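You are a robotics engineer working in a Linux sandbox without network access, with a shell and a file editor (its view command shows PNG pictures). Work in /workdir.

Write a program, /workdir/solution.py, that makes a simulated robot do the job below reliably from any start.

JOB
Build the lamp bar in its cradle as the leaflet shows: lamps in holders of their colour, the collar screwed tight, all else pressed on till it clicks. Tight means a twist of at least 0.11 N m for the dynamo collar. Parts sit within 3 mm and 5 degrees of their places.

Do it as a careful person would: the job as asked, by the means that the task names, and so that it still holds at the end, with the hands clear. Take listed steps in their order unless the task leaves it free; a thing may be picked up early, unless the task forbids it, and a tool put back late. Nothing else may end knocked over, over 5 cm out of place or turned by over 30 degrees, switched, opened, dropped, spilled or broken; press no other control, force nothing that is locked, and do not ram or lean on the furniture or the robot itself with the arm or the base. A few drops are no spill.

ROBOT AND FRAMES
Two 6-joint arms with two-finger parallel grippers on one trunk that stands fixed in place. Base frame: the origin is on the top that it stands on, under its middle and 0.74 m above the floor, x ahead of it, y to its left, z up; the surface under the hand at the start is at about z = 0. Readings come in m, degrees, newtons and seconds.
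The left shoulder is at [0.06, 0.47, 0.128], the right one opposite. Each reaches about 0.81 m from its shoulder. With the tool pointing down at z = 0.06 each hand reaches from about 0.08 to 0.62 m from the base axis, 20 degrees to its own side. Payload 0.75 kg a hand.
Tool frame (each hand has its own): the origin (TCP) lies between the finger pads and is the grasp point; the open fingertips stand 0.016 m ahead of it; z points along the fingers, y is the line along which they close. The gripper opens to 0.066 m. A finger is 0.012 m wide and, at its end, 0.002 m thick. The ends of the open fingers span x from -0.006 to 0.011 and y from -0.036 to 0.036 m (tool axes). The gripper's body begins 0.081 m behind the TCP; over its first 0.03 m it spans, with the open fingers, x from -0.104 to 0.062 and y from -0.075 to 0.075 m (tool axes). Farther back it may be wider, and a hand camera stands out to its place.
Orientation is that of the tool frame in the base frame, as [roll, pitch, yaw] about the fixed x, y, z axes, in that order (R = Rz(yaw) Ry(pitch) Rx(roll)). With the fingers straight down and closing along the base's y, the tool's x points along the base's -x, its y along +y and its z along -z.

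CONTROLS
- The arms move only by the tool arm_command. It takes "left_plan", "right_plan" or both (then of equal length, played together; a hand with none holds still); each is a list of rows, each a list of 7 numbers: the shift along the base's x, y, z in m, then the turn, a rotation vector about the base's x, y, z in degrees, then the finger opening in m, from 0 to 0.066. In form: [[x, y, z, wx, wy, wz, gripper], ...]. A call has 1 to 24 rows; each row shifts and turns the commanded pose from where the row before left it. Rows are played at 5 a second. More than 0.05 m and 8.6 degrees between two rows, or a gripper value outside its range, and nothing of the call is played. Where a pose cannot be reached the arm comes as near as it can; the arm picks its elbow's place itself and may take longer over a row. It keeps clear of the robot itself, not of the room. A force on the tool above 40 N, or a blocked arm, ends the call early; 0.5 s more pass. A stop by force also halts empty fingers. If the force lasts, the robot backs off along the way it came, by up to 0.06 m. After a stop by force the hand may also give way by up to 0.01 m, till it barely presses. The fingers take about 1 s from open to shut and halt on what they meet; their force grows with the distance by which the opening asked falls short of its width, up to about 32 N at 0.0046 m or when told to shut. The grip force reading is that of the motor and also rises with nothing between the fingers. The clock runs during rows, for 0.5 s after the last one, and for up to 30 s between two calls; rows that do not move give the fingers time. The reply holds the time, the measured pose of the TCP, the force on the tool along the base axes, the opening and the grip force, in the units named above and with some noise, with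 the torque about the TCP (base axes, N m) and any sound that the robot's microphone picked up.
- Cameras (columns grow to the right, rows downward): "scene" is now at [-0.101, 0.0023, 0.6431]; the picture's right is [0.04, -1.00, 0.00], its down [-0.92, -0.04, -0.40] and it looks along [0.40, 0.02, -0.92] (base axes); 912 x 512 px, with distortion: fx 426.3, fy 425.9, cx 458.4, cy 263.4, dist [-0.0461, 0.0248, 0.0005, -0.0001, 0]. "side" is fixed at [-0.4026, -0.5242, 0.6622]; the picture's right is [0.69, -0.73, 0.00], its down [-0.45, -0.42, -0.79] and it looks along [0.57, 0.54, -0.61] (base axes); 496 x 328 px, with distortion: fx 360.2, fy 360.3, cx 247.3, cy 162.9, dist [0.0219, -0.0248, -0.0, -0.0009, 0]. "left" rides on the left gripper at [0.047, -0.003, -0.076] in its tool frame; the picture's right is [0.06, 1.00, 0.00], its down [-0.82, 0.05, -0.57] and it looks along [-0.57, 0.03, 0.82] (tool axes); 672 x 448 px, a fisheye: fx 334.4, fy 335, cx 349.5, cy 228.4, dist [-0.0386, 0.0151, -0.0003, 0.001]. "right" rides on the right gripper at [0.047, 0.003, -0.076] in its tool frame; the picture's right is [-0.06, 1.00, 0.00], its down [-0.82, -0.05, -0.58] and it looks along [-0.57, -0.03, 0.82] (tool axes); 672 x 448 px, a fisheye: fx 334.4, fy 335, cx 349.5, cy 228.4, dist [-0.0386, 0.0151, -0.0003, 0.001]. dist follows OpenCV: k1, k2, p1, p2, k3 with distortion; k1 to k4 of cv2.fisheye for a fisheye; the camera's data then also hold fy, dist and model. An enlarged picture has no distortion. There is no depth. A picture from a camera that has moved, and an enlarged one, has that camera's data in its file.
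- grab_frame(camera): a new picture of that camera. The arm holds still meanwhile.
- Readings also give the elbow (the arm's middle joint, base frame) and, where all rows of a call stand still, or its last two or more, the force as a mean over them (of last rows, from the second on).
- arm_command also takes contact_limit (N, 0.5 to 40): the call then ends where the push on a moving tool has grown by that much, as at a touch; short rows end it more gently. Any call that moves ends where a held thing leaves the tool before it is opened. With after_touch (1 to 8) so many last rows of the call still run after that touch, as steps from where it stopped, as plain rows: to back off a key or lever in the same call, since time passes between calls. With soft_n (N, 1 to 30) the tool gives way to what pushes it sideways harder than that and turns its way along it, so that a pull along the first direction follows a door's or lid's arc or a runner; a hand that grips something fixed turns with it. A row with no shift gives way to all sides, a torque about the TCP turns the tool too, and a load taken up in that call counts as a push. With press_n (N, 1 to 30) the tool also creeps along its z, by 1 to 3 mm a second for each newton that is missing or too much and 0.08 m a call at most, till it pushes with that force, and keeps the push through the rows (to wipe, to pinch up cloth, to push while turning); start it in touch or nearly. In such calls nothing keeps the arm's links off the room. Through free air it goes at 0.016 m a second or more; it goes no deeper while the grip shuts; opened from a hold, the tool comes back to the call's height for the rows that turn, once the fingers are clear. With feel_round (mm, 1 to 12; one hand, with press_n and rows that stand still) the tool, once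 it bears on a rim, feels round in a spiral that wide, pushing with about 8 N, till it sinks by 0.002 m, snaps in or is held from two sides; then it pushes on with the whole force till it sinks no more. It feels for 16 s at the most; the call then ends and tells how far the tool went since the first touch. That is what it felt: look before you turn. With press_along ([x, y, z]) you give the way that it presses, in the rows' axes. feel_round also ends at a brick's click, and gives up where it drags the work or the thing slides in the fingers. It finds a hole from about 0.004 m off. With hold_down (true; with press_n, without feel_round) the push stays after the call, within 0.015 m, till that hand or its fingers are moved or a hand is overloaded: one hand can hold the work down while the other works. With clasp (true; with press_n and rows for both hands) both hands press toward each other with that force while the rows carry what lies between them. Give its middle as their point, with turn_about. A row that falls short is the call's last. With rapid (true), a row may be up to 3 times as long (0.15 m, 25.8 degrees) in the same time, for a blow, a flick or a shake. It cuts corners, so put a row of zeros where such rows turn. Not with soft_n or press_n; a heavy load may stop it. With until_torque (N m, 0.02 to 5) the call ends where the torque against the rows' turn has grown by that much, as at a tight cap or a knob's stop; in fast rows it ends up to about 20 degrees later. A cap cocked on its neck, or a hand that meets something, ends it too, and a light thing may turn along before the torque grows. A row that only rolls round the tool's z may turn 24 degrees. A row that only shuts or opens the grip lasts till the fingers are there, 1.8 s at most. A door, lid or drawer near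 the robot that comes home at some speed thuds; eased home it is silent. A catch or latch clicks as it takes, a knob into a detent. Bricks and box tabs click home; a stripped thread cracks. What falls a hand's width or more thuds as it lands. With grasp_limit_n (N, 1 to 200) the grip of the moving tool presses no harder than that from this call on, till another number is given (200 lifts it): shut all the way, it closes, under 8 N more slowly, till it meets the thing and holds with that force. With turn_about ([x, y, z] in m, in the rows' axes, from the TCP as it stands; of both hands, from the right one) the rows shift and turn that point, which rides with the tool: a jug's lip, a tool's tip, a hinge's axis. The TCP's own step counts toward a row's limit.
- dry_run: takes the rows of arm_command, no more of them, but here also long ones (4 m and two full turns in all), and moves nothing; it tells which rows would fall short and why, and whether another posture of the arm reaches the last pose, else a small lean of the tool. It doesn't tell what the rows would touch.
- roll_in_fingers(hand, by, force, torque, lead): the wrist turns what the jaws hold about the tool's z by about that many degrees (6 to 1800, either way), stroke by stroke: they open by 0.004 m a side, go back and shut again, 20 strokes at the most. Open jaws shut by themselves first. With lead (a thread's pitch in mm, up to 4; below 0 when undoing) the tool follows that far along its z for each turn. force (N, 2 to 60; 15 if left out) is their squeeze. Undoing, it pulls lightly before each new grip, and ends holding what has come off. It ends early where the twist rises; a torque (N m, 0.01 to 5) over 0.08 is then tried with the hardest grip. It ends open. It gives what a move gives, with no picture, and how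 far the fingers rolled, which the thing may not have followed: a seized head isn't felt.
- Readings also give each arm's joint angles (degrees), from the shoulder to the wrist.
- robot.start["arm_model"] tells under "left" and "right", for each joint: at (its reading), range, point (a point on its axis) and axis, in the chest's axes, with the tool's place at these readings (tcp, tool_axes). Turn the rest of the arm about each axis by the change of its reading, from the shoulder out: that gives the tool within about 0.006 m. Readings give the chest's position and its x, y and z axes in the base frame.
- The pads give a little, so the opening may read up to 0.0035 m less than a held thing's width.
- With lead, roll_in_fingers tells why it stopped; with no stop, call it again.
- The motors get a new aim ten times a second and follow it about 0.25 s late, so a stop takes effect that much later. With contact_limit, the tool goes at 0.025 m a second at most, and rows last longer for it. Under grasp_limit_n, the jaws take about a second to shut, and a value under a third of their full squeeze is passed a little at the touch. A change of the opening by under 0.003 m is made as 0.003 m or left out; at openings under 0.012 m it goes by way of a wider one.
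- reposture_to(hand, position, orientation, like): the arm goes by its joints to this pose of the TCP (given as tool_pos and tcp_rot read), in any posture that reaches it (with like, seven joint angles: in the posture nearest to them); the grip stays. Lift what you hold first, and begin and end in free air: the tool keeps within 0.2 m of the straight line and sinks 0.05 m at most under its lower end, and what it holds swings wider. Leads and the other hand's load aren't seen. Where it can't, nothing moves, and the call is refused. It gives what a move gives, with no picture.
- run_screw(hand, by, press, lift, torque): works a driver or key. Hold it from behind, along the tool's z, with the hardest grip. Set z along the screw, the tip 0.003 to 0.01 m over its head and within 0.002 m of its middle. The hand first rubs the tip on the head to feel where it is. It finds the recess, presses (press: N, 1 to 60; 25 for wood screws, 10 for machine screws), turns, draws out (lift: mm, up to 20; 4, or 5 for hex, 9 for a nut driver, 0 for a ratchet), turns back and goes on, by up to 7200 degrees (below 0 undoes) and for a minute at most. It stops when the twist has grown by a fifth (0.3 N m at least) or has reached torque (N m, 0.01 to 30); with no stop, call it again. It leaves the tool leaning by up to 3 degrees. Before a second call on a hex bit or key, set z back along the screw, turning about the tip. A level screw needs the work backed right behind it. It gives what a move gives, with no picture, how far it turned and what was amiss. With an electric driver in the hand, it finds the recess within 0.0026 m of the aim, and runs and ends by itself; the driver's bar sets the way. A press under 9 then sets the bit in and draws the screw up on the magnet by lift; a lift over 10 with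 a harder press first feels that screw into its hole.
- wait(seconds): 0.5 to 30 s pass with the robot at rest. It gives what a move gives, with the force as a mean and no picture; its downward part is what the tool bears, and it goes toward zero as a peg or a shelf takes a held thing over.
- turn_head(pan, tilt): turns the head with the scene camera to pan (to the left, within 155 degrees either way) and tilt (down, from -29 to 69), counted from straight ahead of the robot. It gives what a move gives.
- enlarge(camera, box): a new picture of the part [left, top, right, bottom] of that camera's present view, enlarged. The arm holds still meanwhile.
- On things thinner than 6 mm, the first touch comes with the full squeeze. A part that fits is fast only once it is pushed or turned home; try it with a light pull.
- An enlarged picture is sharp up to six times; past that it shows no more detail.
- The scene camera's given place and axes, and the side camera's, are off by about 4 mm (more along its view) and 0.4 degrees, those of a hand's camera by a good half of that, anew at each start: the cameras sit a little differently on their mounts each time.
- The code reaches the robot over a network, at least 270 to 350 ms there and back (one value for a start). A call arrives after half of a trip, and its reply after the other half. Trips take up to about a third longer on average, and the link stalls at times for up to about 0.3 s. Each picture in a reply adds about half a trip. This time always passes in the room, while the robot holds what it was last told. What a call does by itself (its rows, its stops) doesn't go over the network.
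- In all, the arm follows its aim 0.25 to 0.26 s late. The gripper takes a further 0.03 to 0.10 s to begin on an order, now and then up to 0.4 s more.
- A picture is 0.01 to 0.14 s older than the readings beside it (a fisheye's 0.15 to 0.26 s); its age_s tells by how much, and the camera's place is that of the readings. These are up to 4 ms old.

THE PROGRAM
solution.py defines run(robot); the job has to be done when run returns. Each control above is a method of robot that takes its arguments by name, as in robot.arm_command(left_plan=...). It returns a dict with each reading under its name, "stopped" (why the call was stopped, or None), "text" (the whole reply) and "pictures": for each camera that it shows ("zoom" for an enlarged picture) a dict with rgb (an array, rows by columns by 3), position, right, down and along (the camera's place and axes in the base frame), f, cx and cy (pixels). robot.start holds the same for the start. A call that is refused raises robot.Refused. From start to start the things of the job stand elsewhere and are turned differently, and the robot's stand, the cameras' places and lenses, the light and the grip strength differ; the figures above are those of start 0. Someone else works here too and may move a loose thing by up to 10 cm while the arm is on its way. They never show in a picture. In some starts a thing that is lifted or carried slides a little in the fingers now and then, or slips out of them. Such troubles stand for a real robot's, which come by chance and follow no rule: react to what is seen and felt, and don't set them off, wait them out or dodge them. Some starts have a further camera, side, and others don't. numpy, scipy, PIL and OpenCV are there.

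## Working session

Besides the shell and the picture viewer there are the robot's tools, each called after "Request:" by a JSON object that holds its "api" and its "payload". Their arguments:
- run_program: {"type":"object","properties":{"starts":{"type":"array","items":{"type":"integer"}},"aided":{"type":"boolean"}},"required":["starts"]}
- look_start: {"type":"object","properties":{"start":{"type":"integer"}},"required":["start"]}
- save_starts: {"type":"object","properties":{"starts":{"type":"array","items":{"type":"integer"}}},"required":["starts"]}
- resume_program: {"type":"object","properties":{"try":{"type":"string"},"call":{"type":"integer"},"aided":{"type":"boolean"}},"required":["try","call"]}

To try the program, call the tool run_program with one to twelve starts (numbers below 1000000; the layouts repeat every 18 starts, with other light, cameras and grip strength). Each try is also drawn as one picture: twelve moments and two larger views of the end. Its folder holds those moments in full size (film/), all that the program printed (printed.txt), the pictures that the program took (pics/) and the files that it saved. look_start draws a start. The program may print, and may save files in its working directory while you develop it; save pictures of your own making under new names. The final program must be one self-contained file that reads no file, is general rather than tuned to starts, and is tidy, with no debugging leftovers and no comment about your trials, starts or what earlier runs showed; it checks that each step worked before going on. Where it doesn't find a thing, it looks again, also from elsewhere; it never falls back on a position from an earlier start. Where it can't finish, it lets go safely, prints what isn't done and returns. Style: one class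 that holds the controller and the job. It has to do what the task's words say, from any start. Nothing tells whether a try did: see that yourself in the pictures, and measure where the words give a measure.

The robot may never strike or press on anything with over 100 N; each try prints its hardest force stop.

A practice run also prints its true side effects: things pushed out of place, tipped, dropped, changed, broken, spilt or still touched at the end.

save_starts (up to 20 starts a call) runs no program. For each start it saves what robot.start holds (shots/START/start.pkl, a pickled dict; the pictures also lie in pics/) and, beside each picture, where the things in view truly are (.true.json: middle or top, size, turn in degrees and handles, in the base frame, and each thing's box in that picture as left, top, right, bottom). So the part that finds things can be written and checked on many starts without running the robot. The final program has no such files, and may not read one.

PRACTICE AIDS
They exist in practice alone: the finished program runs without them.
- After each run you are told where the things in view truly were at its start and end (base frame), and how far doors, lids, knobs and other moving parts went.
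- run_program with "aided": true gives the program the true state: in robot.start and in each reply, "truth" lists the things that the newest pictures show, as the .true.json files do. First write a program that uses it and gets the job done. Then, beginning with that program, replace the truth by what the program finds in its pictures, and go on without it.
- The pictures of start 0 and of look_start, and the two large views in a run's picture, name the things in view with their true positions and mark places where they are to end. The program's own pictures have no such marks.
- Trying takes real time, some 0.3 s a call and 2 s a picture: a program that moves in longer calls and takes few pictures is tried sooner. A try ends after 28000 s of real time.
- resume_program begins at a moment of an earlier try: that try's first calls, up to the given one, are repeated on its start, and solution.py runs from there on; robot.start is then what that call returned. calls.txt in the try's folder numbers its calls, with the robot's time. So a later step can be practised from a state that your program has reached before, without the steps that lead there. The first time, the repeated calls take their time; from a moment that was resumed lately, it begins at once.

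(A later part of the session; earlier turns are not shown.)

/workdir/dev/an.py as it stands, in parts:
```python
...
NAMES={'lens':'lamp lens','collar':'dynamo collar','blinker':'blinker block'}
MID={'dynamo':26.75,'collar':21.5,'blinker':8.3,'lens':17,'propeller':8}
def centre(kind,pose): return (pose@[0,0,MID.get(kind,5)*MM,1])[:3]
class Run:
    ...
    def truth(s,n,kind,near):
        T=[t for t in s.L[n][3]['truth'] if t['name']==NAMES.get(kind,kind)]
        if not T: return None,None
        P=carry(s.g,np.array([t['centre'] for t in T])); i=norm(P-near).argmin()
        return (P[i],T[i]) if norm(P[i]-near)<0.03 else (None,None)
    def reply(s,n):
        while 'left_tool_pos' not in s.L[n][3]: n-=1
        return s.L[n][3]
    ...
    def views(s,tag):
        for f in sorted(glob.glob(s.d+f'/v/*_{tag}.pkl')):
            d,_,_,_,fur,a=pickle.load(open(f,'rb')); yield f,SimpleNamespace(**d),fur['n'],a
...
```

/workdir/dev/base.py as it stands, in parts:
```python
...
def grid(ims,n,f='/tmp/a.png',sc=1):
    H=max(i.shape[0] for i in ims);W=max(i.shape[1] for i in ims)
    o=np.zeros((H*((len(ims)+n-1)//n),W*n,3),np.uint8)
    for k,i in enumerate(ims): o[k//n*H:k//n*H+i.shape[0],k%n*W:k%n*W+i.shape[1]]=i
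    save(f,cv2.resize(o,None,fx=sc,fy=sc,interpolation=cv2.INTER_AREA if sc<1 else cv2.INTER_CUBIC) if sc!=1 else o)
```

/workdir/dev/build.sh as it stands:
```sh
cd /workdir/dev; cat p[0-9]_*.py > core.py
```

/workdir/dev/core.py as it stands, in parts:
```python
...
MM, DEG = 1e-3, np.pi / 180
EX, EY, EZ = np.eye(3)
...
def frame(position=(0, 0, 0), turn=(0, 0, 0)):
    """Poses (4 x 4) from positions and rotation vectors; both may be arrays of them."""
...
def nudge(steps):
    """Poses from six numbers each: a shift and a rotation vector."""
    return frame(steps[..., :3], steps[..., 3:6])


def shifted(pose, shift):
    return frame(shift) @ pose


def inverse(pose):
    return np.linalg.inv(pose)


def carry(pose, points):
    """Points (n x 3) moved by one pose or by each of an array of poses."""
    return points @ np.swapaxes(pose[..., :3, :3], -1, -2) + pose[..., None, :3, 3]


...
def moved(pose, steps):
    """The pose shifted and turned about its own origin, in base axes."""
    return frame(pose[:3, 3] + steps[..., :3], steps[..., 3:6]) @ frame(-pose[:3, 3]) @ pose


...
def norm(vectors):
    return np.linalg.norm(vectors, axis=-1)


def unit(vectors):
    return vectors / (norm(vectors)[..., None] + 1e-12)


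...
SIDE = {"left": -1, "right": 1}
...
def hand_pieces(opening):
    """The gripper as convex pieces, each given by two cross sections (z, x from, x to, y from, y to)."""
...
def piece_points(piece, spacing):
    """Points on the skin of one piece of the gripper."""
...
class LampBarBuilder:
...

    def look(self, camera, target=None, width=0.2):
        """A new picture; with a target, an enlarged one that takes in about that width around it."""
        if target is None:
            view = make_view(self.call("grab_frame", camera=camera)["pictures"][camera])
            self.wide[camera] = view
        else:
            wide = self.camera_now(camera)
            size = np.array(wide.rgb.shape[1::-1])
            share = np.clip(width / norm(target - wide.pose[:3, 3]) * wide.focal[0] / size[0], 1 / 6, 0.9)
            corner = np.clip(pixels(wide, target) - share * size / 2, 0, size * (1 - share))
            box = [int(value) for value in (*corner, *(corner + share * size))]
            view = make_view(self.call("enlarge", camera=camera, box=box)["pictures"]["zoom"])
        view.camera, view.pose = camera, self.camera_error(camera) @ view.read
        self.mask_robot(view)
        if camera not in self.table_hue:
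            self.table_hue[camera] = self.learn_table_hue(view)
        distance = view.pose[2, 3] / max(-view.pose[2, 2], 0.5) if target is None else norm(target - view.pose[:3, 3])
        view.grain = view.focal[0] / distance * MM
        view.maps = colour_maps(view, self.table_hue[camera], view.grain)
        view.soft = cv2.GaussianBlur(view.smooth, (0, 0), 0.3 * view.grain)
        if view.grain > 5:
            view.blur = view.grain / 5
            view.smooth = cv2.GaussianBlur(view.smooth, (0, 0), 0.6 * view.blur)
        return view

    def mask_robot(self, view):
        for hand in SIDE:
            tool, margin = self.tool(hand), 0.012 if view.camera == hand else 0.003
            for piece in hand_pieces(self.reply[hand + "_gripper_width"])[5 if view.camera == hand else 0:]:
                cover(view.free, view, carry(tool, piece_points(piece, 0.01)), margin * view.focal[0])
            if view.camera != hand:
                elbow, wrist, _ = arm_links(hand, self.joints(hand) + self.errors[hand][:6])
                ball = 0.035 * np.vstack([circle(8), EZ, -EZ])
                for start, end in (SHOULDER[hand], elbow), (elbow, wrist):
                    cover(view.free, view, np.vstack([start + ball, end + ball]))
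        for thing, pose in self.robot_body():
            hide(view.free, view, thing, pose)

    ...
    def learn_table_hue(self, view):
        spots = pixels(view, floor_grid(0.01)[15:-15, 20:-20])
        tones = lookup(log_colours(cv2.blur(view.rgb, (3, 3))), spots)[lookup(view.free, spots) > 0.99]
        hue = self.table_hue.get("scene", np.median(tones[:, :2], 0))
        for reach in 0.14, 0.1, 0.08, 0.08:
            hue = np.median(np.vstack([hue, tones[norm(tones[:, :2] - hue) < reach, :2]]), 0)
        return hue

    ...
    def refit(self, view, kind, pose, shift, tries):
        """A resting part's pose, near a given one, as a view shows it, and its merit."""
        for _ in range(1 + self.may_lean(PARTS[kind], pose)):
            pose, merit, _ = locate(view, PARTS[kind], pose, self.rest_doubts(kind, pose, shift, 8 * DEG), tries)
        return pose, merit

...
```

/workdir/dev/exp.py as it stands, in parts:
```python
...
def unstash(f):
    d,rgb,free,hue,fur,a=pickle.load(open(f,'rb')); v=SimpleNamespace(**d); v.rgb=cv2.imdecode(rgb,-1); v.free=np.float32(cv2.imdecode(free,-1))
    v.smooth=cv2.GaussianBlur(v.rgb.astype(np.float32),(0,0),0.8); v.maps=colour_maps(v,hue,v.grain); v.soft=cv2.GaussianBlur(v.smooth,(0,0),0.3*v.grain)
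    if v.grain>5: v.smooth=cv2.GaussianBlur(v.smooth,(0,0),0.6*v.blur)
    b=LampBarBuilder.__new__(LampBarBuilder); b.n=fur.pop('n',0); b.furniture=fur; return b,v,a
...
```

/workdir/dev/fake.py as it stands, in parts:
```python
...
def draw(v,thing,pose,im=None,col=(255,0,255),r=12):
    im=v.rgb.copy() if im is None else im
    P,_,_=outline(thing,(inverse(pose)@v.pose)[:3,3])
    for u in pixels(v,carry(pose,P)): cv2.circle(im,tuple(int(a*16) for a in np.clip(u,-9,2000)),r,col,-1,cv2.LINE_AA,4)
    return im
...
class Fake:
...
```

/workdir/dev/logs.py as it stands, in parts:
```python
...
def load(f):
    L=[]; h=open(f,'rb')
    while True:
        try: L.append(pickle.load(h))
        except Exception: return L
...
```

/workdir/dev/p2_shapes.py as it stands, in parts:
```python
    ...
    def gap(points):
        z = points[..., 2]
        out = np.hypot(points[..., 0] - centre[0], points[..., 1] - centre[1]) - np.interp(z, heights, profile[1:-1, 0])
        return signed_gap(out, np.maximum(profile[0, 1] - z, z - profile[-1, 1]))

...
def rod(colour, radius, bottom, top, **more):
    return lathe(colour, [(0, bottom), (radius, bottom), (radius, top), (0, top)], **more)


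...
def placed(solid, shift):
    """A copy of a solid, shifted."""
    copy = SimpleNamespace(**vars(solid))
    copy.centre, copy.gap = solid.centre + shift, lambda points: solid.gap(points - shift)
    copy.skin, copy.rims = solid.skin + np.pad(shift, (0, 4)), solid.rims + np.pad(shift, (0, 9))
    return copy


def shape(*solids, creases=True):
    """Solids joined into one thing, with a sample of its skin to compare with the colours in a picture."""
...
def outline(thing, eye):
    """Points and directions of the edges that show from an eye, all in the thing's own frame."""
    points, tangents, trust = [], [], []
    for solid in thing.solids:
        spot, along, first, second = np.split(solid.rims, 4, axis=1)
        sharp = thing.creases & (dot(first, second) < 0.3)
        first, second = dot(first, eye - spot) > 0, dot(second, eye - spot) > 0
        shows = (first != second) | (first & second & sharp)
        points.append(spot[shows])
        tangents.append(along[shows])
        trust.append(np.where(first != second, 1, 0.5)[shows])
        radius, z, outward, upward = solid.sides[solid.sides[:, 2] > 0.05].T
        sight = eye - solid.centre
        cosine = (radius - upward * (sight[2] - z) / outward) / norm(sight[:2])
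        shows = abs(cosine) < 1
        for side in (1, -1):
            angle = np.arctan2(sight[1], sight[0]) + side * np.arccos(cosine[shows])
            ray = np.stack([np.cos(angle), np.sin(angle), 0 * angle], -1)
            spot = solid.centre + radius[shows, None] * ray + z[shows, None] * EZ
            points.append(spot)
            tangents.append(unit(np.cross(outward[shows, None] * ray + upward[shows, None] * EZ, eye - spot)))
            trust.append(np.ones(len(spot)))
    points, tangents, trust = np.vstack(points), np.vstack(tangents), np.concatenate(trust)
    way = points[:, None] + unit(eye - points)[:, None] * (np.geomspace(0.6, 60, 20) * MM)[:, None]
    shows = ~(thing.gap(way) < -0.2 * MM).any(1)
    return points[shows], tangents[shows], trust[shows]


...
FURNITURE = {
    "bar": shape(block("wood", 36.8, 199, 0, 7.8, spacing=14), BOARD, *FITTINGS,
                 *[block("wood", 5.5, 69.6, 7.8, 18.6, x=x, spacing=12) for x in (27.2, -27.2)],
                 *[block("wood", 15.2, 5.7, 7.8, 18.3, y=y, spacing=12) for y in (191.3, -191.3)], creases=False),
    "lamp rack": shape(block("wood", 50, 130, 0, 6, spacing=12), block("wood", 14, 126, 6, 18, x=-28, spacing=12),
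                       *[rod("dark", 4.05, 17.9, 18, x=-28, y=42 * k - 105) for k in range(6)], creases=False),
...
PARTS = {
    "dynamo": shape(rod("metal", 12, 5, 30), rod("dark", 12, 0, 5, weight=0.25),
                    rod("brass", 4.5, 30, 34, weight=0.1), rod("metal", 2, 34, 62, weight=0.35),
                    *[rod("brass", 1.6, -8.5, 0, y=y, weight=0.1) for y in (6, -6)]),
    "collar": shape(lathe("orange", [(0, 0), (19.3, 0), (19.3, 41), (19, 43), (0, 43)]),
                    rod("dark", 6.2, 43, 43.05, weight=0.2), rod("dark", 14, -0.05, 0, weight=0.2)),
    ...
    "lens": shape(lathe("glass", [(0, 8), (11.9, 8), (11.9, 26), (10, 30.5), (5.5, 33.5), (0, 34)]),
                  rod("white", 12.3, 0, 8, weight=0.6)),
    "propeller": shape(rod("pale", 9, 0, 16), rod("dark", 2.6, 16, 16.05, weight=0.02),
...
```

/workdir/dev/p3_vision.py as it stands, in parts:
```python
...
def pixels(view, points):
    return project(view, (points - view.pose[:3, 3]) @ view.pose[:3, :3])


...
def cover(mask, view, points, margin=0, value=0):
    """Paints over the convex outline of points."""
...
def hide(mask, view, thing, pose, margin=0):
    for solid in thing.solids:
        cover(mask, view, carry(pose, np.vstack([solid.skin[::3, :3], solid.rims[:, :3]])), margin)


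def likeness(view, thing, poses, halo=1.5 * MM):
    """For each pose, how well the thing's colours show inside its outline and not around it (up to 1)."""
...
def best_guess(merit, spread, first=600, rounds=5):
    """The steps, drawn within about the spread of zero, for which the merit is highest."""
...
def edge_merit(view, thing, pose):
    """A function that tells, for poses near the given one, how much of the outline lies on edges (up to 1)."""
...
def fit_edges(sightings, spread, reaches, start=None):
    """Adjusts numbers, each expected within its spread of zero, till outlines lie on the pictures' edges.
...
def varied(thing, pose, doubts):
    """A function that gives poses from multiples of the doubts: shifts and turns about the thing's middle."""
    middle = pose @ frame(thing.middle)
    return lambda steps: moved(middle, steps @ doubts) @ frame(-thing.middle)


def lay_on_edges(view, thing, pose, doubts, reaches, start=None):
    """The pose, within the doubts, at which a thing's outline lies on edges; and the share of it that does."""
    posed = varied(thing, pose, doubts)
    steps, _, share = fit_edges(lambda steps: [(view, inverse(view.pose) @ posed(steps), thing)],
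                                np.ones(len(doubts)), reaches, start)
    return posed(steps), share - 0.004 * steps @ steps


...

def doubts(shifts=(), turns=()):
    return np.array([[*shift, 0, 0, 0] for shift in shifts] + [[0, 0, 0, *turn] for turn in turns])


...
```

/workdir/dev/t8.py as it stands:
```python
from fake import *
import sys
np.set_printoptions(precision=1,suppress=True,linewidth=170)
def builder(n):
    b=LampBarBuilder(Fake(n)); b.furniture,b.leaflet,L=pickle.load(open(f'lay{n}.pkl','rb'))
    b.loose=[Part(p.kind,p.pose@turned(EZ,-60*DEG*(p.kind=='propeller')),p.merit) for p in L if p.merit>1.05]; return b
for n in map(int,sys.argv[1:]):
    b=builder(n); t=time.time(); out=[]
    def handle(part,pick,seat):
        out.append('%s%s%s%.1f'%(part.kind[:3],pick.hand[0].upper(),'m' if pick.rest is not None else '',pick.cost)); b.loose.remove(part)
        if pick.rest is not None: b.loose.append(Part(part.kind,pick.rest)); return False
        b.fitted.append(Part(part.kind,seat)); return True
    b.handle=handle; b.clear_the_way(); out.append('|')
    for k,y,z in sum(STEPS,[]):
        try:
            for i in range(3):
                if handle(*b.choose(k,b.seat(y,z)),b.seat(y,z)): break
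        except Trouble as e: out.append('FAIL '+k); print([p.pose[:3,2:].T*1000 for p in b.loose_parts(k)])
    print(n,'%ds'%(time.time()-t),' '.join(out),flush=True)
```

```bash
cd /workdir/dev; sed -i "s/p.pose@turned(EZ,-60\*DEG\*(p.kind=='propeller'))/p.pose/" t8.py; export OMP_NUM_THREADS=1 OPENBLAS_NUM_THREADS=1; cat /tmp/a.txt | tail -3; (timeout 560 python t8.py 0 1 2 3 4 5 6 7 8 > /tmp/a.txt 2>&1 &) ; timeout 560 python t8.py 9 10 11 12 13 14 15 16 17 > /tmp/b.txt 2>&1; sleep 15; cat /tmp/a.txt /tmp/b.txt | cut -c1-300 | head -80
```

```text
5 count {} pics 20 t 37 shift [ 2.4 -4.6  0. ] minmerit 1.34
6 count {} pics 22 t 45 shift [-4.6  5.2  0. ] minmerit 1.3
7 count {} pics 17 t 45 shift [ 6.7  2.9 -0. ] minmerit 1.33
0 17s capRm1.6 redLm1.7 bliRm1.5 | dynR1.0 colR0.4 bliR1.1 redL1.2 greL1.1 yelL3.4 yelLm1.1 yelL2.3 greL2.1 redR1.3 lenL0.9 lenL0.8 lenL1.0 lenR0.9 lenL3.4 lenLm0.6 lenL2.7 proR1.5 capR1.5
1 16s | dynR0.9 colR1.0 bliRm0.7 bliR1.5 redL1.2 greL1.2 yelL1.4 yelRm1.6 yelR1.2 greL1.5 redL1.7 lenL0.7 lenL0.9 lenL1.0 lenR1.0 lenRm0.4 lenR0.8 lenLm0.8 lenR1.0 proR1.9 capR1.4
2 15s | dynR2.1 colR1.0 bliRm1.5 bliR1.1 redL1.2 greL1.3 yelR5.2 yelLm0.6 yelR1.3 greL1.6 redL1.8 lenL0.9 lenL1.9 lenL2.3 lenL2.5 lenLm0.4 lenL1.5 lenLm0.5 lenL2.7 proR1.9 capRm1.0 capR1.3
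[array([[-993. , -116.3,  -20.9],
       [ 410.8,   43.8,   12.4]])]
3 10s | dynR0.9 colR0.9 bliR1.3 redL1.1 greL1.3 yelL1.2 yelR1.2 greLm0.7 greR1.3 redL1.5 lenL0.7 lenL0.8 lenL1.2 lenL4.4 lenLm0.6 lenR1.0 FAIL lens proR1.9 capR1.5
4 16s | dynLm1.2 dynL2.0 colR0.5 bliR2.9 redLm0.8 redL1.5 greL1.1 yelL2.6 yelLm1.4 yelL1.7 greL1.7 redRm0.9 redR1.3 lenL0.7 lenL0.8 lenL1.0 lenR1.0 lenR2.7 lenLm1.8 lenL3.0 proR1.7 capR1.4
5 15s | dynLm2.6 dynL0.8 colR1.0 bliR2.1 redL1.0 greLm1.1 greL1.1 yelL1.2 yelL2.6 greLm0.7 greR1.3 redL1.8 lenL1.2 lenR1.4 lenR1.0 lenL1.8 lenL3.0 lenLm1.5 lenL2.7 proR1.9 capR1.5
[array([[ 641.7, -766. ,   38.9],
       [ 269.7,  273.2,   17.3]]), array([[ 478.8, -877.9,   -1.5],
       [ 405.3,  302.7,   12.4]])]
6 26s | dynRm0.7 dynR0.8 colR0.4 bliR1.9 redL1.3 greL1.0 yelL1.2 yelLm0.8 yelL2.2 greL2.6 redL4.8 lenL0.8 lenL0.7 lenL1.0 lenLm1.1 lenL4.1 FAIL lens lenLm0.7 lenL1.9 proR1.3 capRm1.0 capR1.4
[array([[  88. , -996.1,   -5.6],
       [ 325.6,  107.5,   12.3]])]
7 16s | dynR1.0 colR1.0 bliR1.3 redL1.3 greL1.5 yelR1.4 yelLm1.7 yelL1.3 greRm1.1 greR1.3 redL1.9 lenL0.7 lenL0.8 lenL1.0 lenL1.5 lenL2.7 FAIL lens proR1.9 capR1.3
[array([[-482.3, -875.7,   24.7],
       [ 400.2,  234.5,   11.9]])]
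9 11s | dynL1.4 colR1.2 bliR1.1 redL1.2 greL1.8 yelL1.7 FAIL yellow lamp greL2.2 redL1.9 lenL0.7 lenL0.9 lenL1.0 lenL1.5 lenL3.1 lenLm0.5 lenR1.0 proR1.9 capLm1.6 capL1.4
10 14s | dynRm0.6 dynR1.8 colR0.9 bliR1.3 redL1.8 greL1.2 yelL1.7 yelLm0.7 yelR1.3 greL2.0 redLm2.9 redL2.5 lenL1.4 lenL1.0 lenL0.9 lenR1.5 lenR2.3 lenLm0.6 lenL2.6 proR1.3 capRm1.1 capR1.2
11 11s | dynL0.9 colR1.0 bliR1.2 redL1.2 greL1.2 yelL1.5 yelL1.7 greRm0.7 greR0.9 redR2.3 lenL0.8 lenL0.9 lenL1.0 lenL1.6 lenLm0.4 lenL1.4 lenLm0.6 lenR1.0 proR1.9 capLm0.8 capR1.4
12 16s | dynL2.0 colR1.1 bliR1.4 redL1.3 greL1.4 yelL3.2 yelLm0.6 yelR1.3 greLm0.6 greR1.3 redL2.9 lenL0.7 lenL1.0 lenL1.0 lenL1.7 lenL2.7 lenLm0.5 lenL2.7 proR1.9 capL1.3
13 15s | dynR0.8 colR0.6 bliR1.4 redL1.3 greL1.2 yelL2.3 yelLm0.6 yelR1.3 greL1.9 redRm0.7 redR1.3 lenL0.7 lenL1.0 lenL1.0 lenR2.0 lenLm0.7 lenR0.9 lenL2.6 proR1.3 capR1.3
14 14s dynLm2.6 | dynL0.8 colR0.9 bliR3.2 redL1.0 greL1.3 yelL1.3 yelR2.4 greL3.7 redL1.8 lenL0.8 lenL1.0 lenL2.1 lenL2.9 lenL2.9 lenLm0.5 lenR1.0 proR1.9 capRm0.8 capL1.3
15 10s | dynR0.8 colR0.5 bliR1.3 redL1.0 greLm1.0 greL1.1 yelR3.0 yelRm0.7 yelR1.0 greLm1.7 greL1.7 redL3.0 lenL1.1 lenL1.3 lenL1.6 lenR1.0 lenRm0.5 lenR0.7 lenLm0.5 lenR1.0 proR1.4 capR2.4
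[array([[340.4, 940.3,  -1.1],
       [272.2, 161.8,   6.9]])]
[array([[-17. , 999.8,  -3.8],
       [271.2,  69.6,   7. ]])]
16 15s lenRm2.8 | dynR0.7 colR0.4 bliRm0.7 bliR1.3 redL1.0 greL1.2 yelL2.2 FAIL yellow lamp greRm0.7 greR1.0 FAIL red lamp lenR1.3 lenL1.0 lenL1.0 lenL2.1 lenLm1.4 lenR0.9 lenLm0.5 lenR0.9 proR1.4 capR1.5
17 17s | dynR2.3 colR0.5 bliR1.4 redL1.9 greL1.2 yelL1.4 yelLm1.7 yelL1.8 greL2.1 redLm0.9 redL1.7 lenL0.9 lenL0.9 lenL1.1 lenR3.7 lenLm0.5 lenL1.6 lenLm0.8 lenL2.7 proR1.5 capL1.4
```

```bash
cd /workdir/dev; export OMP_NUM_THREADS=1 OPENBLAS_NUM_THREADS=1; cat /tmp/a.txt | tail -3; cat > t22.py <<'EOF'
from fake import *
ims=[]
for n,xy in [(3,(410,44)),(6,(270,273)),(6,(405,303)),(7,(326,108)),(8,(400,234)),(16,(272,162)),(16,(271,70)),(5,(370,60)),(9,None)]:
    F=Fake(n); b=LampBarBuilder(F); b.furniture,b.leaflet,L=pickle.load(open(f'lay{n}.pkl','rb'))
    if xy is None: print([(p.pose[:3,2:].T*1000).round() for p in L if p.kind=='yellow lamp']); xy=[p.pose[:2,3]*1000 for p in L if p.kind=='yellow lamp'][int(sys.argv[1])]
    b.look('scene'); v=b.look('scene',np.array([*xy,10])*MM,0.2); ims.append(cv2.resize(v.rgb,(500,282),interpolation=cv2.INTER_AREA))
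grid(ims,3,f='/tmp/m.png')
EOF
timeout 200 python t22.py 1
```

```text
       [ 325.6,  107.5,   12.3]])]
7 16s | dynR1.0 colR1.0 bliR1.3 redL1.3 greL1.5 yelR1.4 yelLm1.7 yelL1.3 greRm1.1 greR1.3 redL1.9 lenL0.7 lenL0.8 lenL1.0 lenL1.5 lenL2.7 FAIL lens proR1.9 capR1.3
8 16s | dynR2.3 colR0.6 bliR1.5 redL1.6 greL1.2 yelL1.3 yelLm0.6 yelL2.3 greRm0.9 greR1.3 redRm2.8 redR1.3 lenL0.8 lenL0.9 lenL1.2 lenR0.9 lenR5.4 lenLm0.7 lenL2.6 proR1.3 capR1.3
[array([[-708.,  706.,   -0.],
       [ 291.,  342.,    7.]]), array([[-482., -876.,   25.],
       [ 400.,  235.,   12.]])]Traceback (most recent call last):
  File "/workdir/dev/t22.py", line 5, in <module>
    if xy is None: print([(p.pose[:3,2:].T*1000).round() for p in L if p.kind=='yellow lamp']); xy=[p.pose[:2,3]*1000 for p in L if p.kind=='yellow lamp'][int(sys.argv[1])]
                                                                                                                                                               ^^^
NameError: name 'sys' is not defined. Did you forget to import 'sys'?
```

```bash
cd /workdir/dev; export OMP_NUM_THREADS=1 OPENBLAS_NUM_THREADS=1; sed -i 's/(8,(400,234))/(9,(400,234))/; s/,(9,None)\]/]/' t22.py; timeout 200 python t22.py && echo ok
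```

```text
ok
```

View /tmp/m.png

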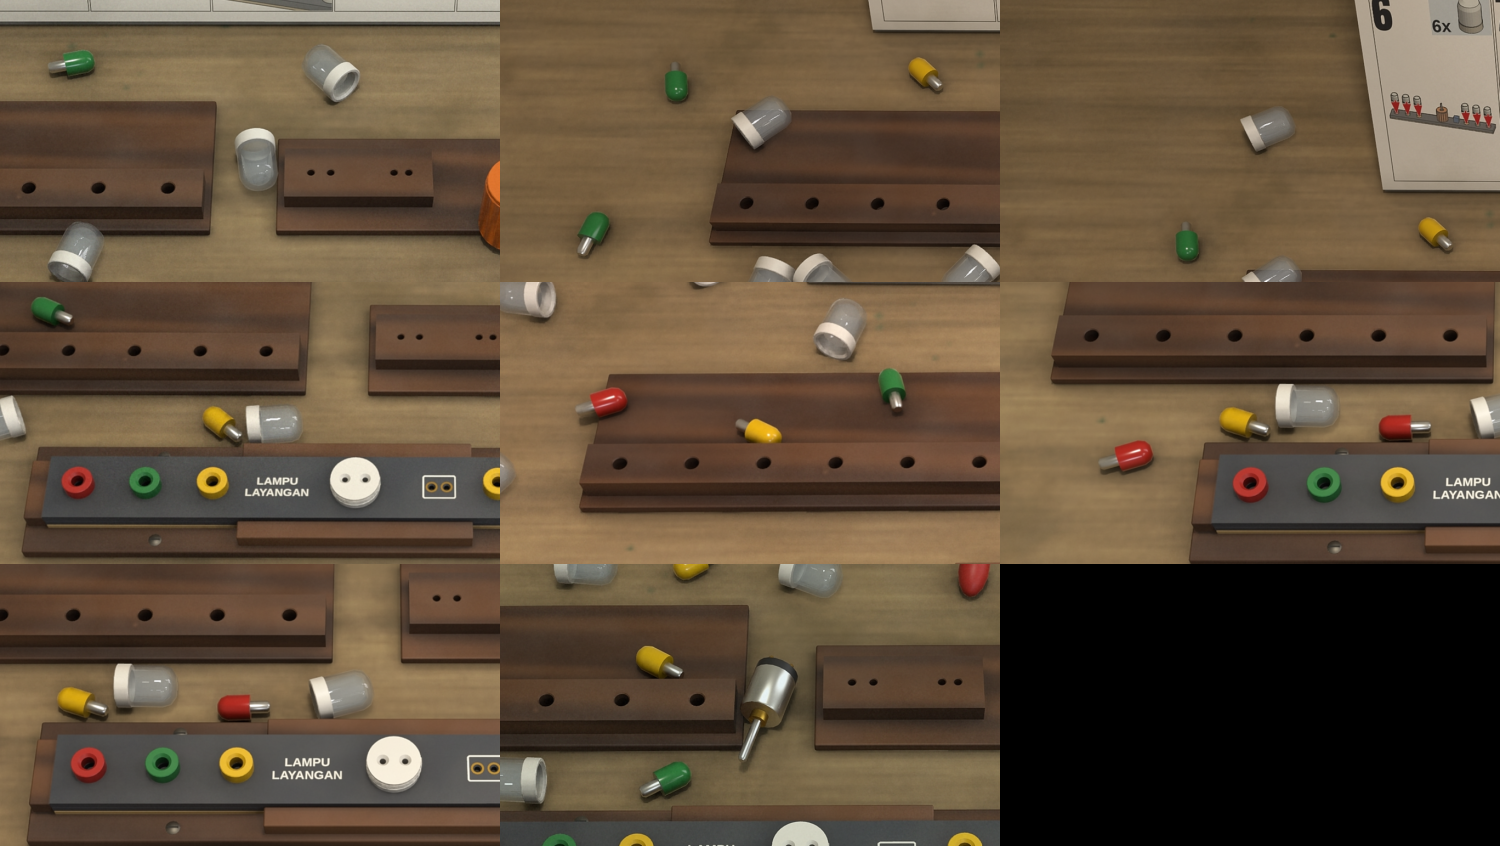

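```bash
cd /workdir/dev; cp -r /workdir/dev /workdir/dev_bak_031 2>/dev/null; python - <<'EOF'
import re
s=open('p3_vision.py').read()
a=s.index("def lay_on_edges"); b=s.index("def doubts(")
s=s[:a]+'''def lay_on_edges(views, thing, pose, doubts, reaches, start=None):
    """The pose, within the doubts, at which a thing's outline lies on edges; and the share of it that does.

    Blur changes how big a thing looks, so it may seem a little nearer or farther than it is.
    """
    def sightings(steps):
        poses = [inverse(view.pose) @ posed(steps[:-1]) for view in views]
        return [(view, shifted(local, steps[-1] * 2 * MM * unit(carry(local, thing.middle[None])[0])), thing)
                for view, local in zip(views, poses)]

    posed, start = varied(thing, pose, doubts), np.append(np.zeros(len(doubts)) if start is None else start, 0)
    steps, _, share = fit_edges(sightings, np.ones(len(start)), reaches, start)
    return posed(steps[:-1]), share - 0.004 * steps @ steps


def merit_in(views, thing, pose):
    """A function that tells, for poses near the given one, how well colours and edges fit (up to 2 a view)."""
    on_edges = [edge_merit(view, thing, pose) for view in views]
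    return lambda poses: sum(likeness(view, thing, poses) + merit(poses) for view, merit in zip(views, on_edges))


def locate(views, thing, pose, doubts, tries=600):
    """A thing's pose within the doubts, and its merit."""
    posed, merit = varied(thing, pose, doubts), merit_in(views, thing, pose)
    steps = best_guess(lambda steps: merit(posed(steps)), np.ones(len(doubts)), tries)[0]
    pose = lay_on_edges(views, thing, pose, doubts, (4, 3, 2), steps)[0]
    return pose, merit_in(views, thing, pose)(pose) - 0.004 * steps @ steps


def locate_held(views, kind, pose, tool):
    """The pose of a part that is pinched about where it was, or else has slid or swung between the fingers."""
    thing, (x, y, z) = PARTS[kind], tool[:3, :3].T
    spin = [3 * DEG * pose[:3, 2]] * (kind == "propeller")

    def play(slide, swing):
        return doubts([slide * x, 0.5 * MM * y, slide * z], [swing * y, 0.7 * DEG * x, 0.7 * DEG * z] + spin)

    options = []
    for slide, swing, spread in [(2, 0, 1)] + [(4, swing, 5) for swing in (0, -12, 12, -26, 26)]:
        found = varied(thing, pose, doubts(turns=[y]))(np.array([swing * DEG]))
        found = locate(views, thing, found, play(slide * MM, spread * DEG))[0]
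        found, share = lay_on_edges(views, thing, found, play(1.5 * MM, spread * DEG), (4, 3, 2, 2))
        options.append((share, merit_in(views, thing, found)(found), found))
    LOG[:] = options
    return options[0][2]


LOG = []


'''+s[b:]
open('p3_vision.py','w').write(s)
s=open('p5_seeing.py').read()
s=s.replace("pose, merit, _ = locate(view, PARTS[kind]","pose, merit = locate([view], PARTS[kind]")
s=s.replace('''        self.mask_robot(view)
        if camera not in self.table_hue:
            self.table_hue[camera] = self.learn_table_hue(view)
        distance = view.pose[2, 3] / max(-view.pose[2, 2], 0.5) if target is None else norm(target - view.pose[:3, 3])
''','''        distance = view.pose[2, 3] / max(-view.pose[2, 2], 0.5) if target is None else norm(target - view.pose[:3, 3])
        self.mask_robot(view, distance if held else np.inf)
        if camera not in self.table_hue:
            self.table_hue[camera] = self.learn_table_hue(view)
''').replace("def look(self, camera, target=None, width=0.2):","def look(self, camera, target=None, width=0.2, held=False):")
s=s.replace('''    def mask_robot(self, view):
        for hand in SIDE:
            tool, margin = self.tool(hand), 0.012 if view.camera == hand else 0.003
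            for piece in hand_pieces(self.reply[hand + "_gripper_width"])[5 if view.camera == hand else 0:]:
                cover(view.free, view, carry(tool, piece_points(piece, 0.01)), margin * view.focal[0])
''','''    def mask_robot(self, view, within):
        """Marks what the robot hides; of the hands, only what is within a distance from the camera."""
        for hand in SIDE:
            tool, margin = self.tool(hand), 0.012 if view.camera == hand else 0.002
            for piece in hand_pieces(self.reply[hand + "_gripper_width"])[5 if view.camera == hand else 0:]:
                points = carry(tool, piece_points(piece, 5 * MM))
                cover(view.free, view, points[norm(points - view.pose[:3, 3]) < within], margin * view.focal[0])
''')
open('p5_seeing.py','w').write(s)
s=open('p2_shapes.py').read()
s=s.replace('''                  rod("white", 12.3, 0, 8, weight=0.6)),''','''                  rod("white", 12.3, 0, 8, weight=0.6), rod("glass", 9.5, -0.05, 8.05, weight=0)),''')
s=s.replace('''    shows = ~(thing.gap(way) < -0.2 * MM).any(1)
''','''    shows = np.min([solid.gap(way).min(1) for solid in thing.solids if solid.colour != "glass"], 0) > -0.2 * MM
''')
open('p2_shapes.py','w').write(s)
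EOF
sh build.sh; sed -i "s/MID.get(kind,5)/MID.get(kind,4)/; s/'blinker':8.3/'blinker':8.6/" an.py
cat > t20.py <<'EOF'
from an import *
import core
ims=[]; out=[]
for d in sys.argv[1:]:
    R=Run(d); seats={n:f for f,_,n,_ in R.views('seat')}; fix=np.zeros(3); second={n:f for f,_,n,_ in R.views('hold2')}
    cks=sorted((pickle.load(open(f,'rb'))[:2] for f in glob.glob(R.d+'/s*.ck')),key=lambda c:c[0])
    for f,_,n,a in R.views('hold'):
        k,_,prior=a[:3]; p,t=R.truth(n,k,centre(k,prior))
        if p is None or k=='propeller' or prior[2,2]<0.8 or n+1 not in seats: continue
        b,v,a=unstash(f); h=v.camera; R.b.reply=R.reply(n); tool=v.pose@inverse(R.b.mount[h]@nudge(R.b.errors[h][12:])); prior=tool@inverse(R.b.tool(h))@prior
        _,v2,_=unstash(second[n]); mid=centre(k,prior)
        st=[c for c in cks if c[0]<=n][-1][1]
        S=[placed(s,(inverse(R.bar)@q.pose)[:3,3]+[0,0,.001*('lamp' in q.kind)]) for q in st['fitted'] for s in PARTS[q.kind].solids if q.kind!='propeller']
        th=shape(*FURNITURE['bar'].solids[1:],*S,creases=False); c=frame(prior[:3,3]*[1,1,0]+[0,0,.03])
        def seatfix(w):
            w=SimpleNamespace(**vars(w)); w.free=w.free.copy(); hide(w.free,w,PARTS[k],prior,3*w.grain)
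            s6,_,ssh=fit_edges(lambda s:[(w,inverse(w.pose)@moved(c,s)@inverse(c)@R.bar,th)],[1.5*MM]*3+[.5*DEG]*3,(8,6,4,3,2,2)); return s6[:3],ssh
        fix,ssh=seatfix(unstash(seats[n+1])[1]); fix2,ssh2=seatfix(v2)
        for w in v,v2: w.free[:]=1; R.b.mask_robot(w,norm(mid-w.pose[:3,3]))
        v2.pose=shifted(v2.pose,fix-fix2)
        t0=time.time(); locate_held([v,v2],k,prior,tool); p=p+fix
        s=unit((p-v.pose[:3,3])*[1,1,0]); A=np.array([s,np.cross(EZ,s),EZ]); e=lambda P:(A@(centre(k,P)-p)*1000).round(1)
        L=core.LOG; j=1+int(np.argmax([o[0]+.3*o[1] for o in L[1:]])); tl=lambda P:np.arccos(min(P[2,2],1))/DEG
        print(f[-12:-9],f'{k[:6]:6s} v%2d'%(np.arccos(-unit(p-v.pose[:3,3])@prior[:3,2])/DEG),'prior',e(prior),'kept',e(L[0][2]),'%.2f %.2f'%L[0][:2],'wide',e(L[j][2]),'%.2f %.2f'%L[j][:2],'tilt %.0f/%.0f/%d'%(tl(L[0][2]),tl(L[j][2]),t['tilt']),'fix2',(fix2*1000).round(1),'%.2f %.2f'%(ssh,ssh2),flush=True)
        for w in v,v2:
            im=draw(w,PARTS[k],L[0][2],r=int(10+w.grain)); im=np.uint8(im*(.6+.4*w.free[...,None])); r=int(w.grain*26)
            im=cv2.resize(cv2.getRectSubPix(im,(2*r,2*r),tuple(map(float,pixels(w,mid)))),(200,200),interpolation=cv2.INTER_AREA); cv2.putText(im,f[-12:-9],(2,14),0,0.5,(255,255,0)); ims.append(im)
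from base import grid
grid(ims,8,f='/tmp/m%s.png'%sys.argv[1][-1])
EOF
export OMP_NUM_THREADS=1 OPENBLAS_NUM_THREADS=1; (timeout 500 python t20.py 031_start4 031_start0 > /tmp/a.txt 2>&1 &); time timeout 500 python t20.py 031_start1; sleep 8; cat /tmp/a.txt
```

```text
019 dynamo v12 prior [-1.4 -0.   0.3] kept [ 0.1  0.4 -0.2] 0.35 2.26 wide [ 0.4 -0.7 -2. ] 0.43 2.33 tilt 1/1/1 fix2 [-0.4 -0.  -0.7] 0.61 0.62
023 collar v26 prior [-0.   1.4  1.2] kept [-1.   1.5  0.5] 0.57 2.66 wide [-1.   1.5  0.6] 0.56 2.67 tilt 0/0/0 fix2 [-0.5 -0.4 -1.1] 0.52 0.54
030 blinke v85 prior [-1.6  0.4  1.3] kept [ 1.1  0.5 -0.2] 0.55 1.56 wide [1.1 0.5 0.4] 0.54 1.55 tilt 0/6/0 fix2 [-0.7 -0.   0.5] 0.58 0.54
034 red la v85 prior [-0.5  0.2 -0.4] kept [-0.3  0.7 -0.2] 0.54 2.76 wide [-0.2  0.5 -0.2] 0.54 2.74 tilt 1/1/1 fix2 [-0.6 -0.  -1.2] 0.50 0.66
041 green  v17 prior [-1.7 -0.4  1.1] kept [ 0.9 -1.1 -0.7] 0.39 2.54 wide [ 0.7 -1.2 -1.1] 0.47 2.62 tilt 1/1/0 fix2 [ 0.8 -0.5 -1.4] 0.40 0.43
045 yellow v11 prior [ 0.5 -0.2  1.3] kept [ 1.3 -1.  -0.3] 0.55 2.76 wide [ 1.2 -0.8 -0.3] 0.59 2.80 tilt 1/2/0 fix2 [-0.5 -0.8  0.3] 0.43 0.44
054 yellow v25 prior [-2.8 -1.6  1.7] kept [-1.  -1.7 -0.9] 0.29 2.67 wide [ 0.1 -1.   0.6] 0.45 2.77 tilt 0/12/12 fix2 [-1.  -0.  -0.4] 0.44 0.47
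075 yellow v29 prior [-7.2 -1.   4.2] kept [-6.7 -1.1  4.2] 0.25 1.50 wide [-2.9 -1.2  2.6] 0.65 1.69 tilt 0/15/15 fix2 [-0.5  0.4  0.1] 0.40 0.42
109 yellow v31 prior [-1.5  0.4  0.4] kept [-1.3  0.3  0.3] 0.58 2.47 wide [-2.7  0.3  3. ] 0.49 2.34 tilt 1/5/2 fix2 [-0.5  0.5  0.1] 0.50 0.43
113 green  v31 prior [ 0.5  0.1 -1.3] kept [-0.4 -0.5  0.6] 0.50 1.53 wide [-0.7 -0.5  1.1] 0.63 1.53 tilt 0/0/1 fix2 [ 0.5  0.2 -1.4] 0.41 0.44
117 red la v18 prior [-1.5  0.4 -0.7] kept [-2.1 -0.1  0.8] 0.39 1.74 wide [-2.4 -0.   9.8] 0.50 1.97 tilt 0/25/1 fix2 [0. 0. 0.] 0.17 0.00
121 lens   v88 prior [-3.1 -0.8 -0.5] kept [-0.7 -0.1 -0.1] 0.37 2.37 wide [-0.7 -0.2 -0.1] 0.37 2.33 tilt 2/1/1 fix2 [ 0.1  0.2 -1. ] 0.44 0.60
141 lens   v87 prior [-0.8 -0.9 -1.2] kept [-0.5 -0.6 -1.1] 0.41 2.34 wide [-0.5 -0.6 -1.1] 0.40 2.35 tilt 0/0/1 fix2 [-0.   0.7  1.1] 0.26 0.13
145 lens   v88 prior [-5.5 -1.  -0.1] kept [-0.6 -1.5  0.2] 0.31 2.40 wide [-0.8 -1.2  0. ] 0.47 2.42 tilt 1/2/0 fix2 [ 1.3 -0.1 -2. ] 0.31 0.44
153 lens   v 9 prior [ 0.8 -0.5 -0.4] kept [ 0.9 -1.1 -1.4] 0.39 2.67 wide [ 1.  -1.  -1.3] 0.40 2.73 tilt 1/1/1 fix2 [-0.8 -0.9  0.8] 0.44 0.41
157 lens   v32 prior [-4.6  0.9  2.8] kept [ 0.2  0.8 -1.7] 0.33 2.39 wide [ 0.6  0.7 -2.1] 0.34 2.39 tilt 2/2/1 fix2 [-2.1 -0.3  1.8] 0.38 0.42
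164 lens   v87 prior [-6.8  0.4  0.7] kept [-0.2  0.8 -0.2] 0.36 2.30 wide [-0.1  0.9 -0.1] 0.42 2.39 tilt 1/0/0 fix2 [ 0.5  0.2 -1.5] 0.45 0.42
171 lens   v87 prior [-0.1  0.1 -0.3] kept [-0.5  0.3 -0.8] 0.42 2.21 wide [-0.5  0.3 -0.9] 0.41 2.21 tilt 1/1/1 fix2 [-0.2  0.6  0.4] 0.26 0.40
025 dynamo v81 prior [-1.3  0.2 -0.5] kept [ 0.4 -0.2 -1.4] 0.39 1.77 wide [ 0.3  0.1 -1.5] 0.44 1.76 tilt 2/2/2 fix2 [-0.4  0.1 -0.8] 0.70 0.62
029 collar v28 prior [-1.5  1.6 -0.3] kept [-1.1  1.7  0.9] 0.51 1.59 wide [-1.2  1.7  1.1] 0.51 1.58 tilt 1/1/1 fix2 [-0.1 -0.1 -1. ] 0.51 0.61
036 blinke v84 prior [-0.7  0.3  0.8] kept [ 0.8  0.2 -0.2] 0.54 1.60 wide [-1.5  0.3 -5.1] 0.46 1.97 tilt 1/1/1 fix2 [-0.1  0.3 -0.6] 0.58 0.50
047 red la v77 prior [-0.  -0.4  0.6] kept [ 0.1 -0.1  0.2] 0.68 1.84 wide [ 1.5 -0.1 -0.1] 0.66 1.62 tilt 1/1/1 fix2 [-0.9 -0.2 -0.4] 0.52 0.33
051 green  v85 prior [-0.9 -0.4 -0.6] kept [-0.3 -0.5  0.1] 0.45 2.96 wide [-0.3 -0.4  0.1] 0.50 2.96 tilt 1/1/1 fix2 [ 0.5 -0.3 -1.3] 0.36 0.44
073 green  v12 prior [ 2.   0.2 -5.2] kept [ 1.1 -0.2 -1.8] 0.60 2.30 wide [ 1.1 -0.1 -1.9] 0.49 2.32 tilt 1/1/1 fix2 [ 0.2 -0.1 -1.8] 0.30 0.42
079 yellow v92 prior [ 0.5 -0.6 -0.6] kept [-1.  -0.1 -0.2] 0.36 2.65 wide [-0.2 -0.   0.3] 0.54 2.66 tilt 1/6/6 fix2 [-0.7 -0.   1.1] 0.44 0.35
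086 yellow v71 prior [-2.2  0.1  1.3] kept [-0.2  0.2  1. ] 0.46 2.85 wide [-0.1  0.1  1. ] 0.45 2.81 tilt 2/2/1 fix2 [-1.2 -0.3  1. ] 0.37 0.47
094 green  v17 prior [-0.9  0.7  1.3] kept [ 0.2  0.5 -0.4] 0.62 2.60 wide [ 0.2  0.5 -0.4] 0.49 2.60 tilt 1/1/1 fix2 [-1.5  0.5  0.7] 0.49 0.44
022 dynamo v94 prior [-2.5  0.6  1.7] kept [ 0.3  0.6 -0.1] 0.36 2.06 wide [ 0.3  0.6 -0.2] 0.40 2.07 tilt 6/6/7 fix2 [-0.6  0.1 -0.6] 0.58 0.56
026 collar v26 prior [-1.4  0.3  1.4] kept [-0.4  0.7  1.1] 0.46 2.29 wide [-0.4  0.8  0.8] 0.52 2.28 tilt 0/0/1 fix2 [-0.8  0.5 -0.9] 0.63 0.62
039 blinke v24 prior [ 0.3 -0.1  0.1] kept [ 0.1  0.1 -0.2] 0.63 3.02 wide [ 0.   0.1 -0.1] 0.62 3.02 tilt 1/1/1 fix2 [-0.9  0.2  1.1] 0.45 0.46
043 red la v70 prior [ 4.3 -0.8 -0.8] kept [ 0.6 -0.5 -0.4] 0.47 2.36 wide [ 0.1 -0.5 -0.2] 0.49 2.22 tilt 1/1/1 fix2 [-1.   0.  -1.2] 0.56 0.38
052 green  v17 prior [-0.3  1.2  3.4] kept [ 0.8  0.2 -0.3] 0.43 2.66 wide [ 0.8  0.2 -0.4] 0.40 2.65 tilt 0/1/1 fix2 [ 0.7  0.4 -1.6] 0.37 0.47
059 yellow v17 prior [-1.5  0.3  0.4] kept [-0.2 -0.1 -1.1] 0.58 2.82 wide [-0.2  0.  -0.9] 0.71 2.82 tilt 0/0/0 fix2 [-1.3  0.1  0.7] 0.41 0.44
064 yellow v85 prior [-4.4 -0.3 -0.7] kept [ 0.1 -0.4 -0.3] 0.39 2.75 wide [ 0.3 -0.4  0.3] 0.50 3.03 tilt 1/11/12 fix2 [-1.6  0.   1.2] 0.52 0.48
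real	0m45.151s
user	0m43.861s
sys	0m0.586s
```

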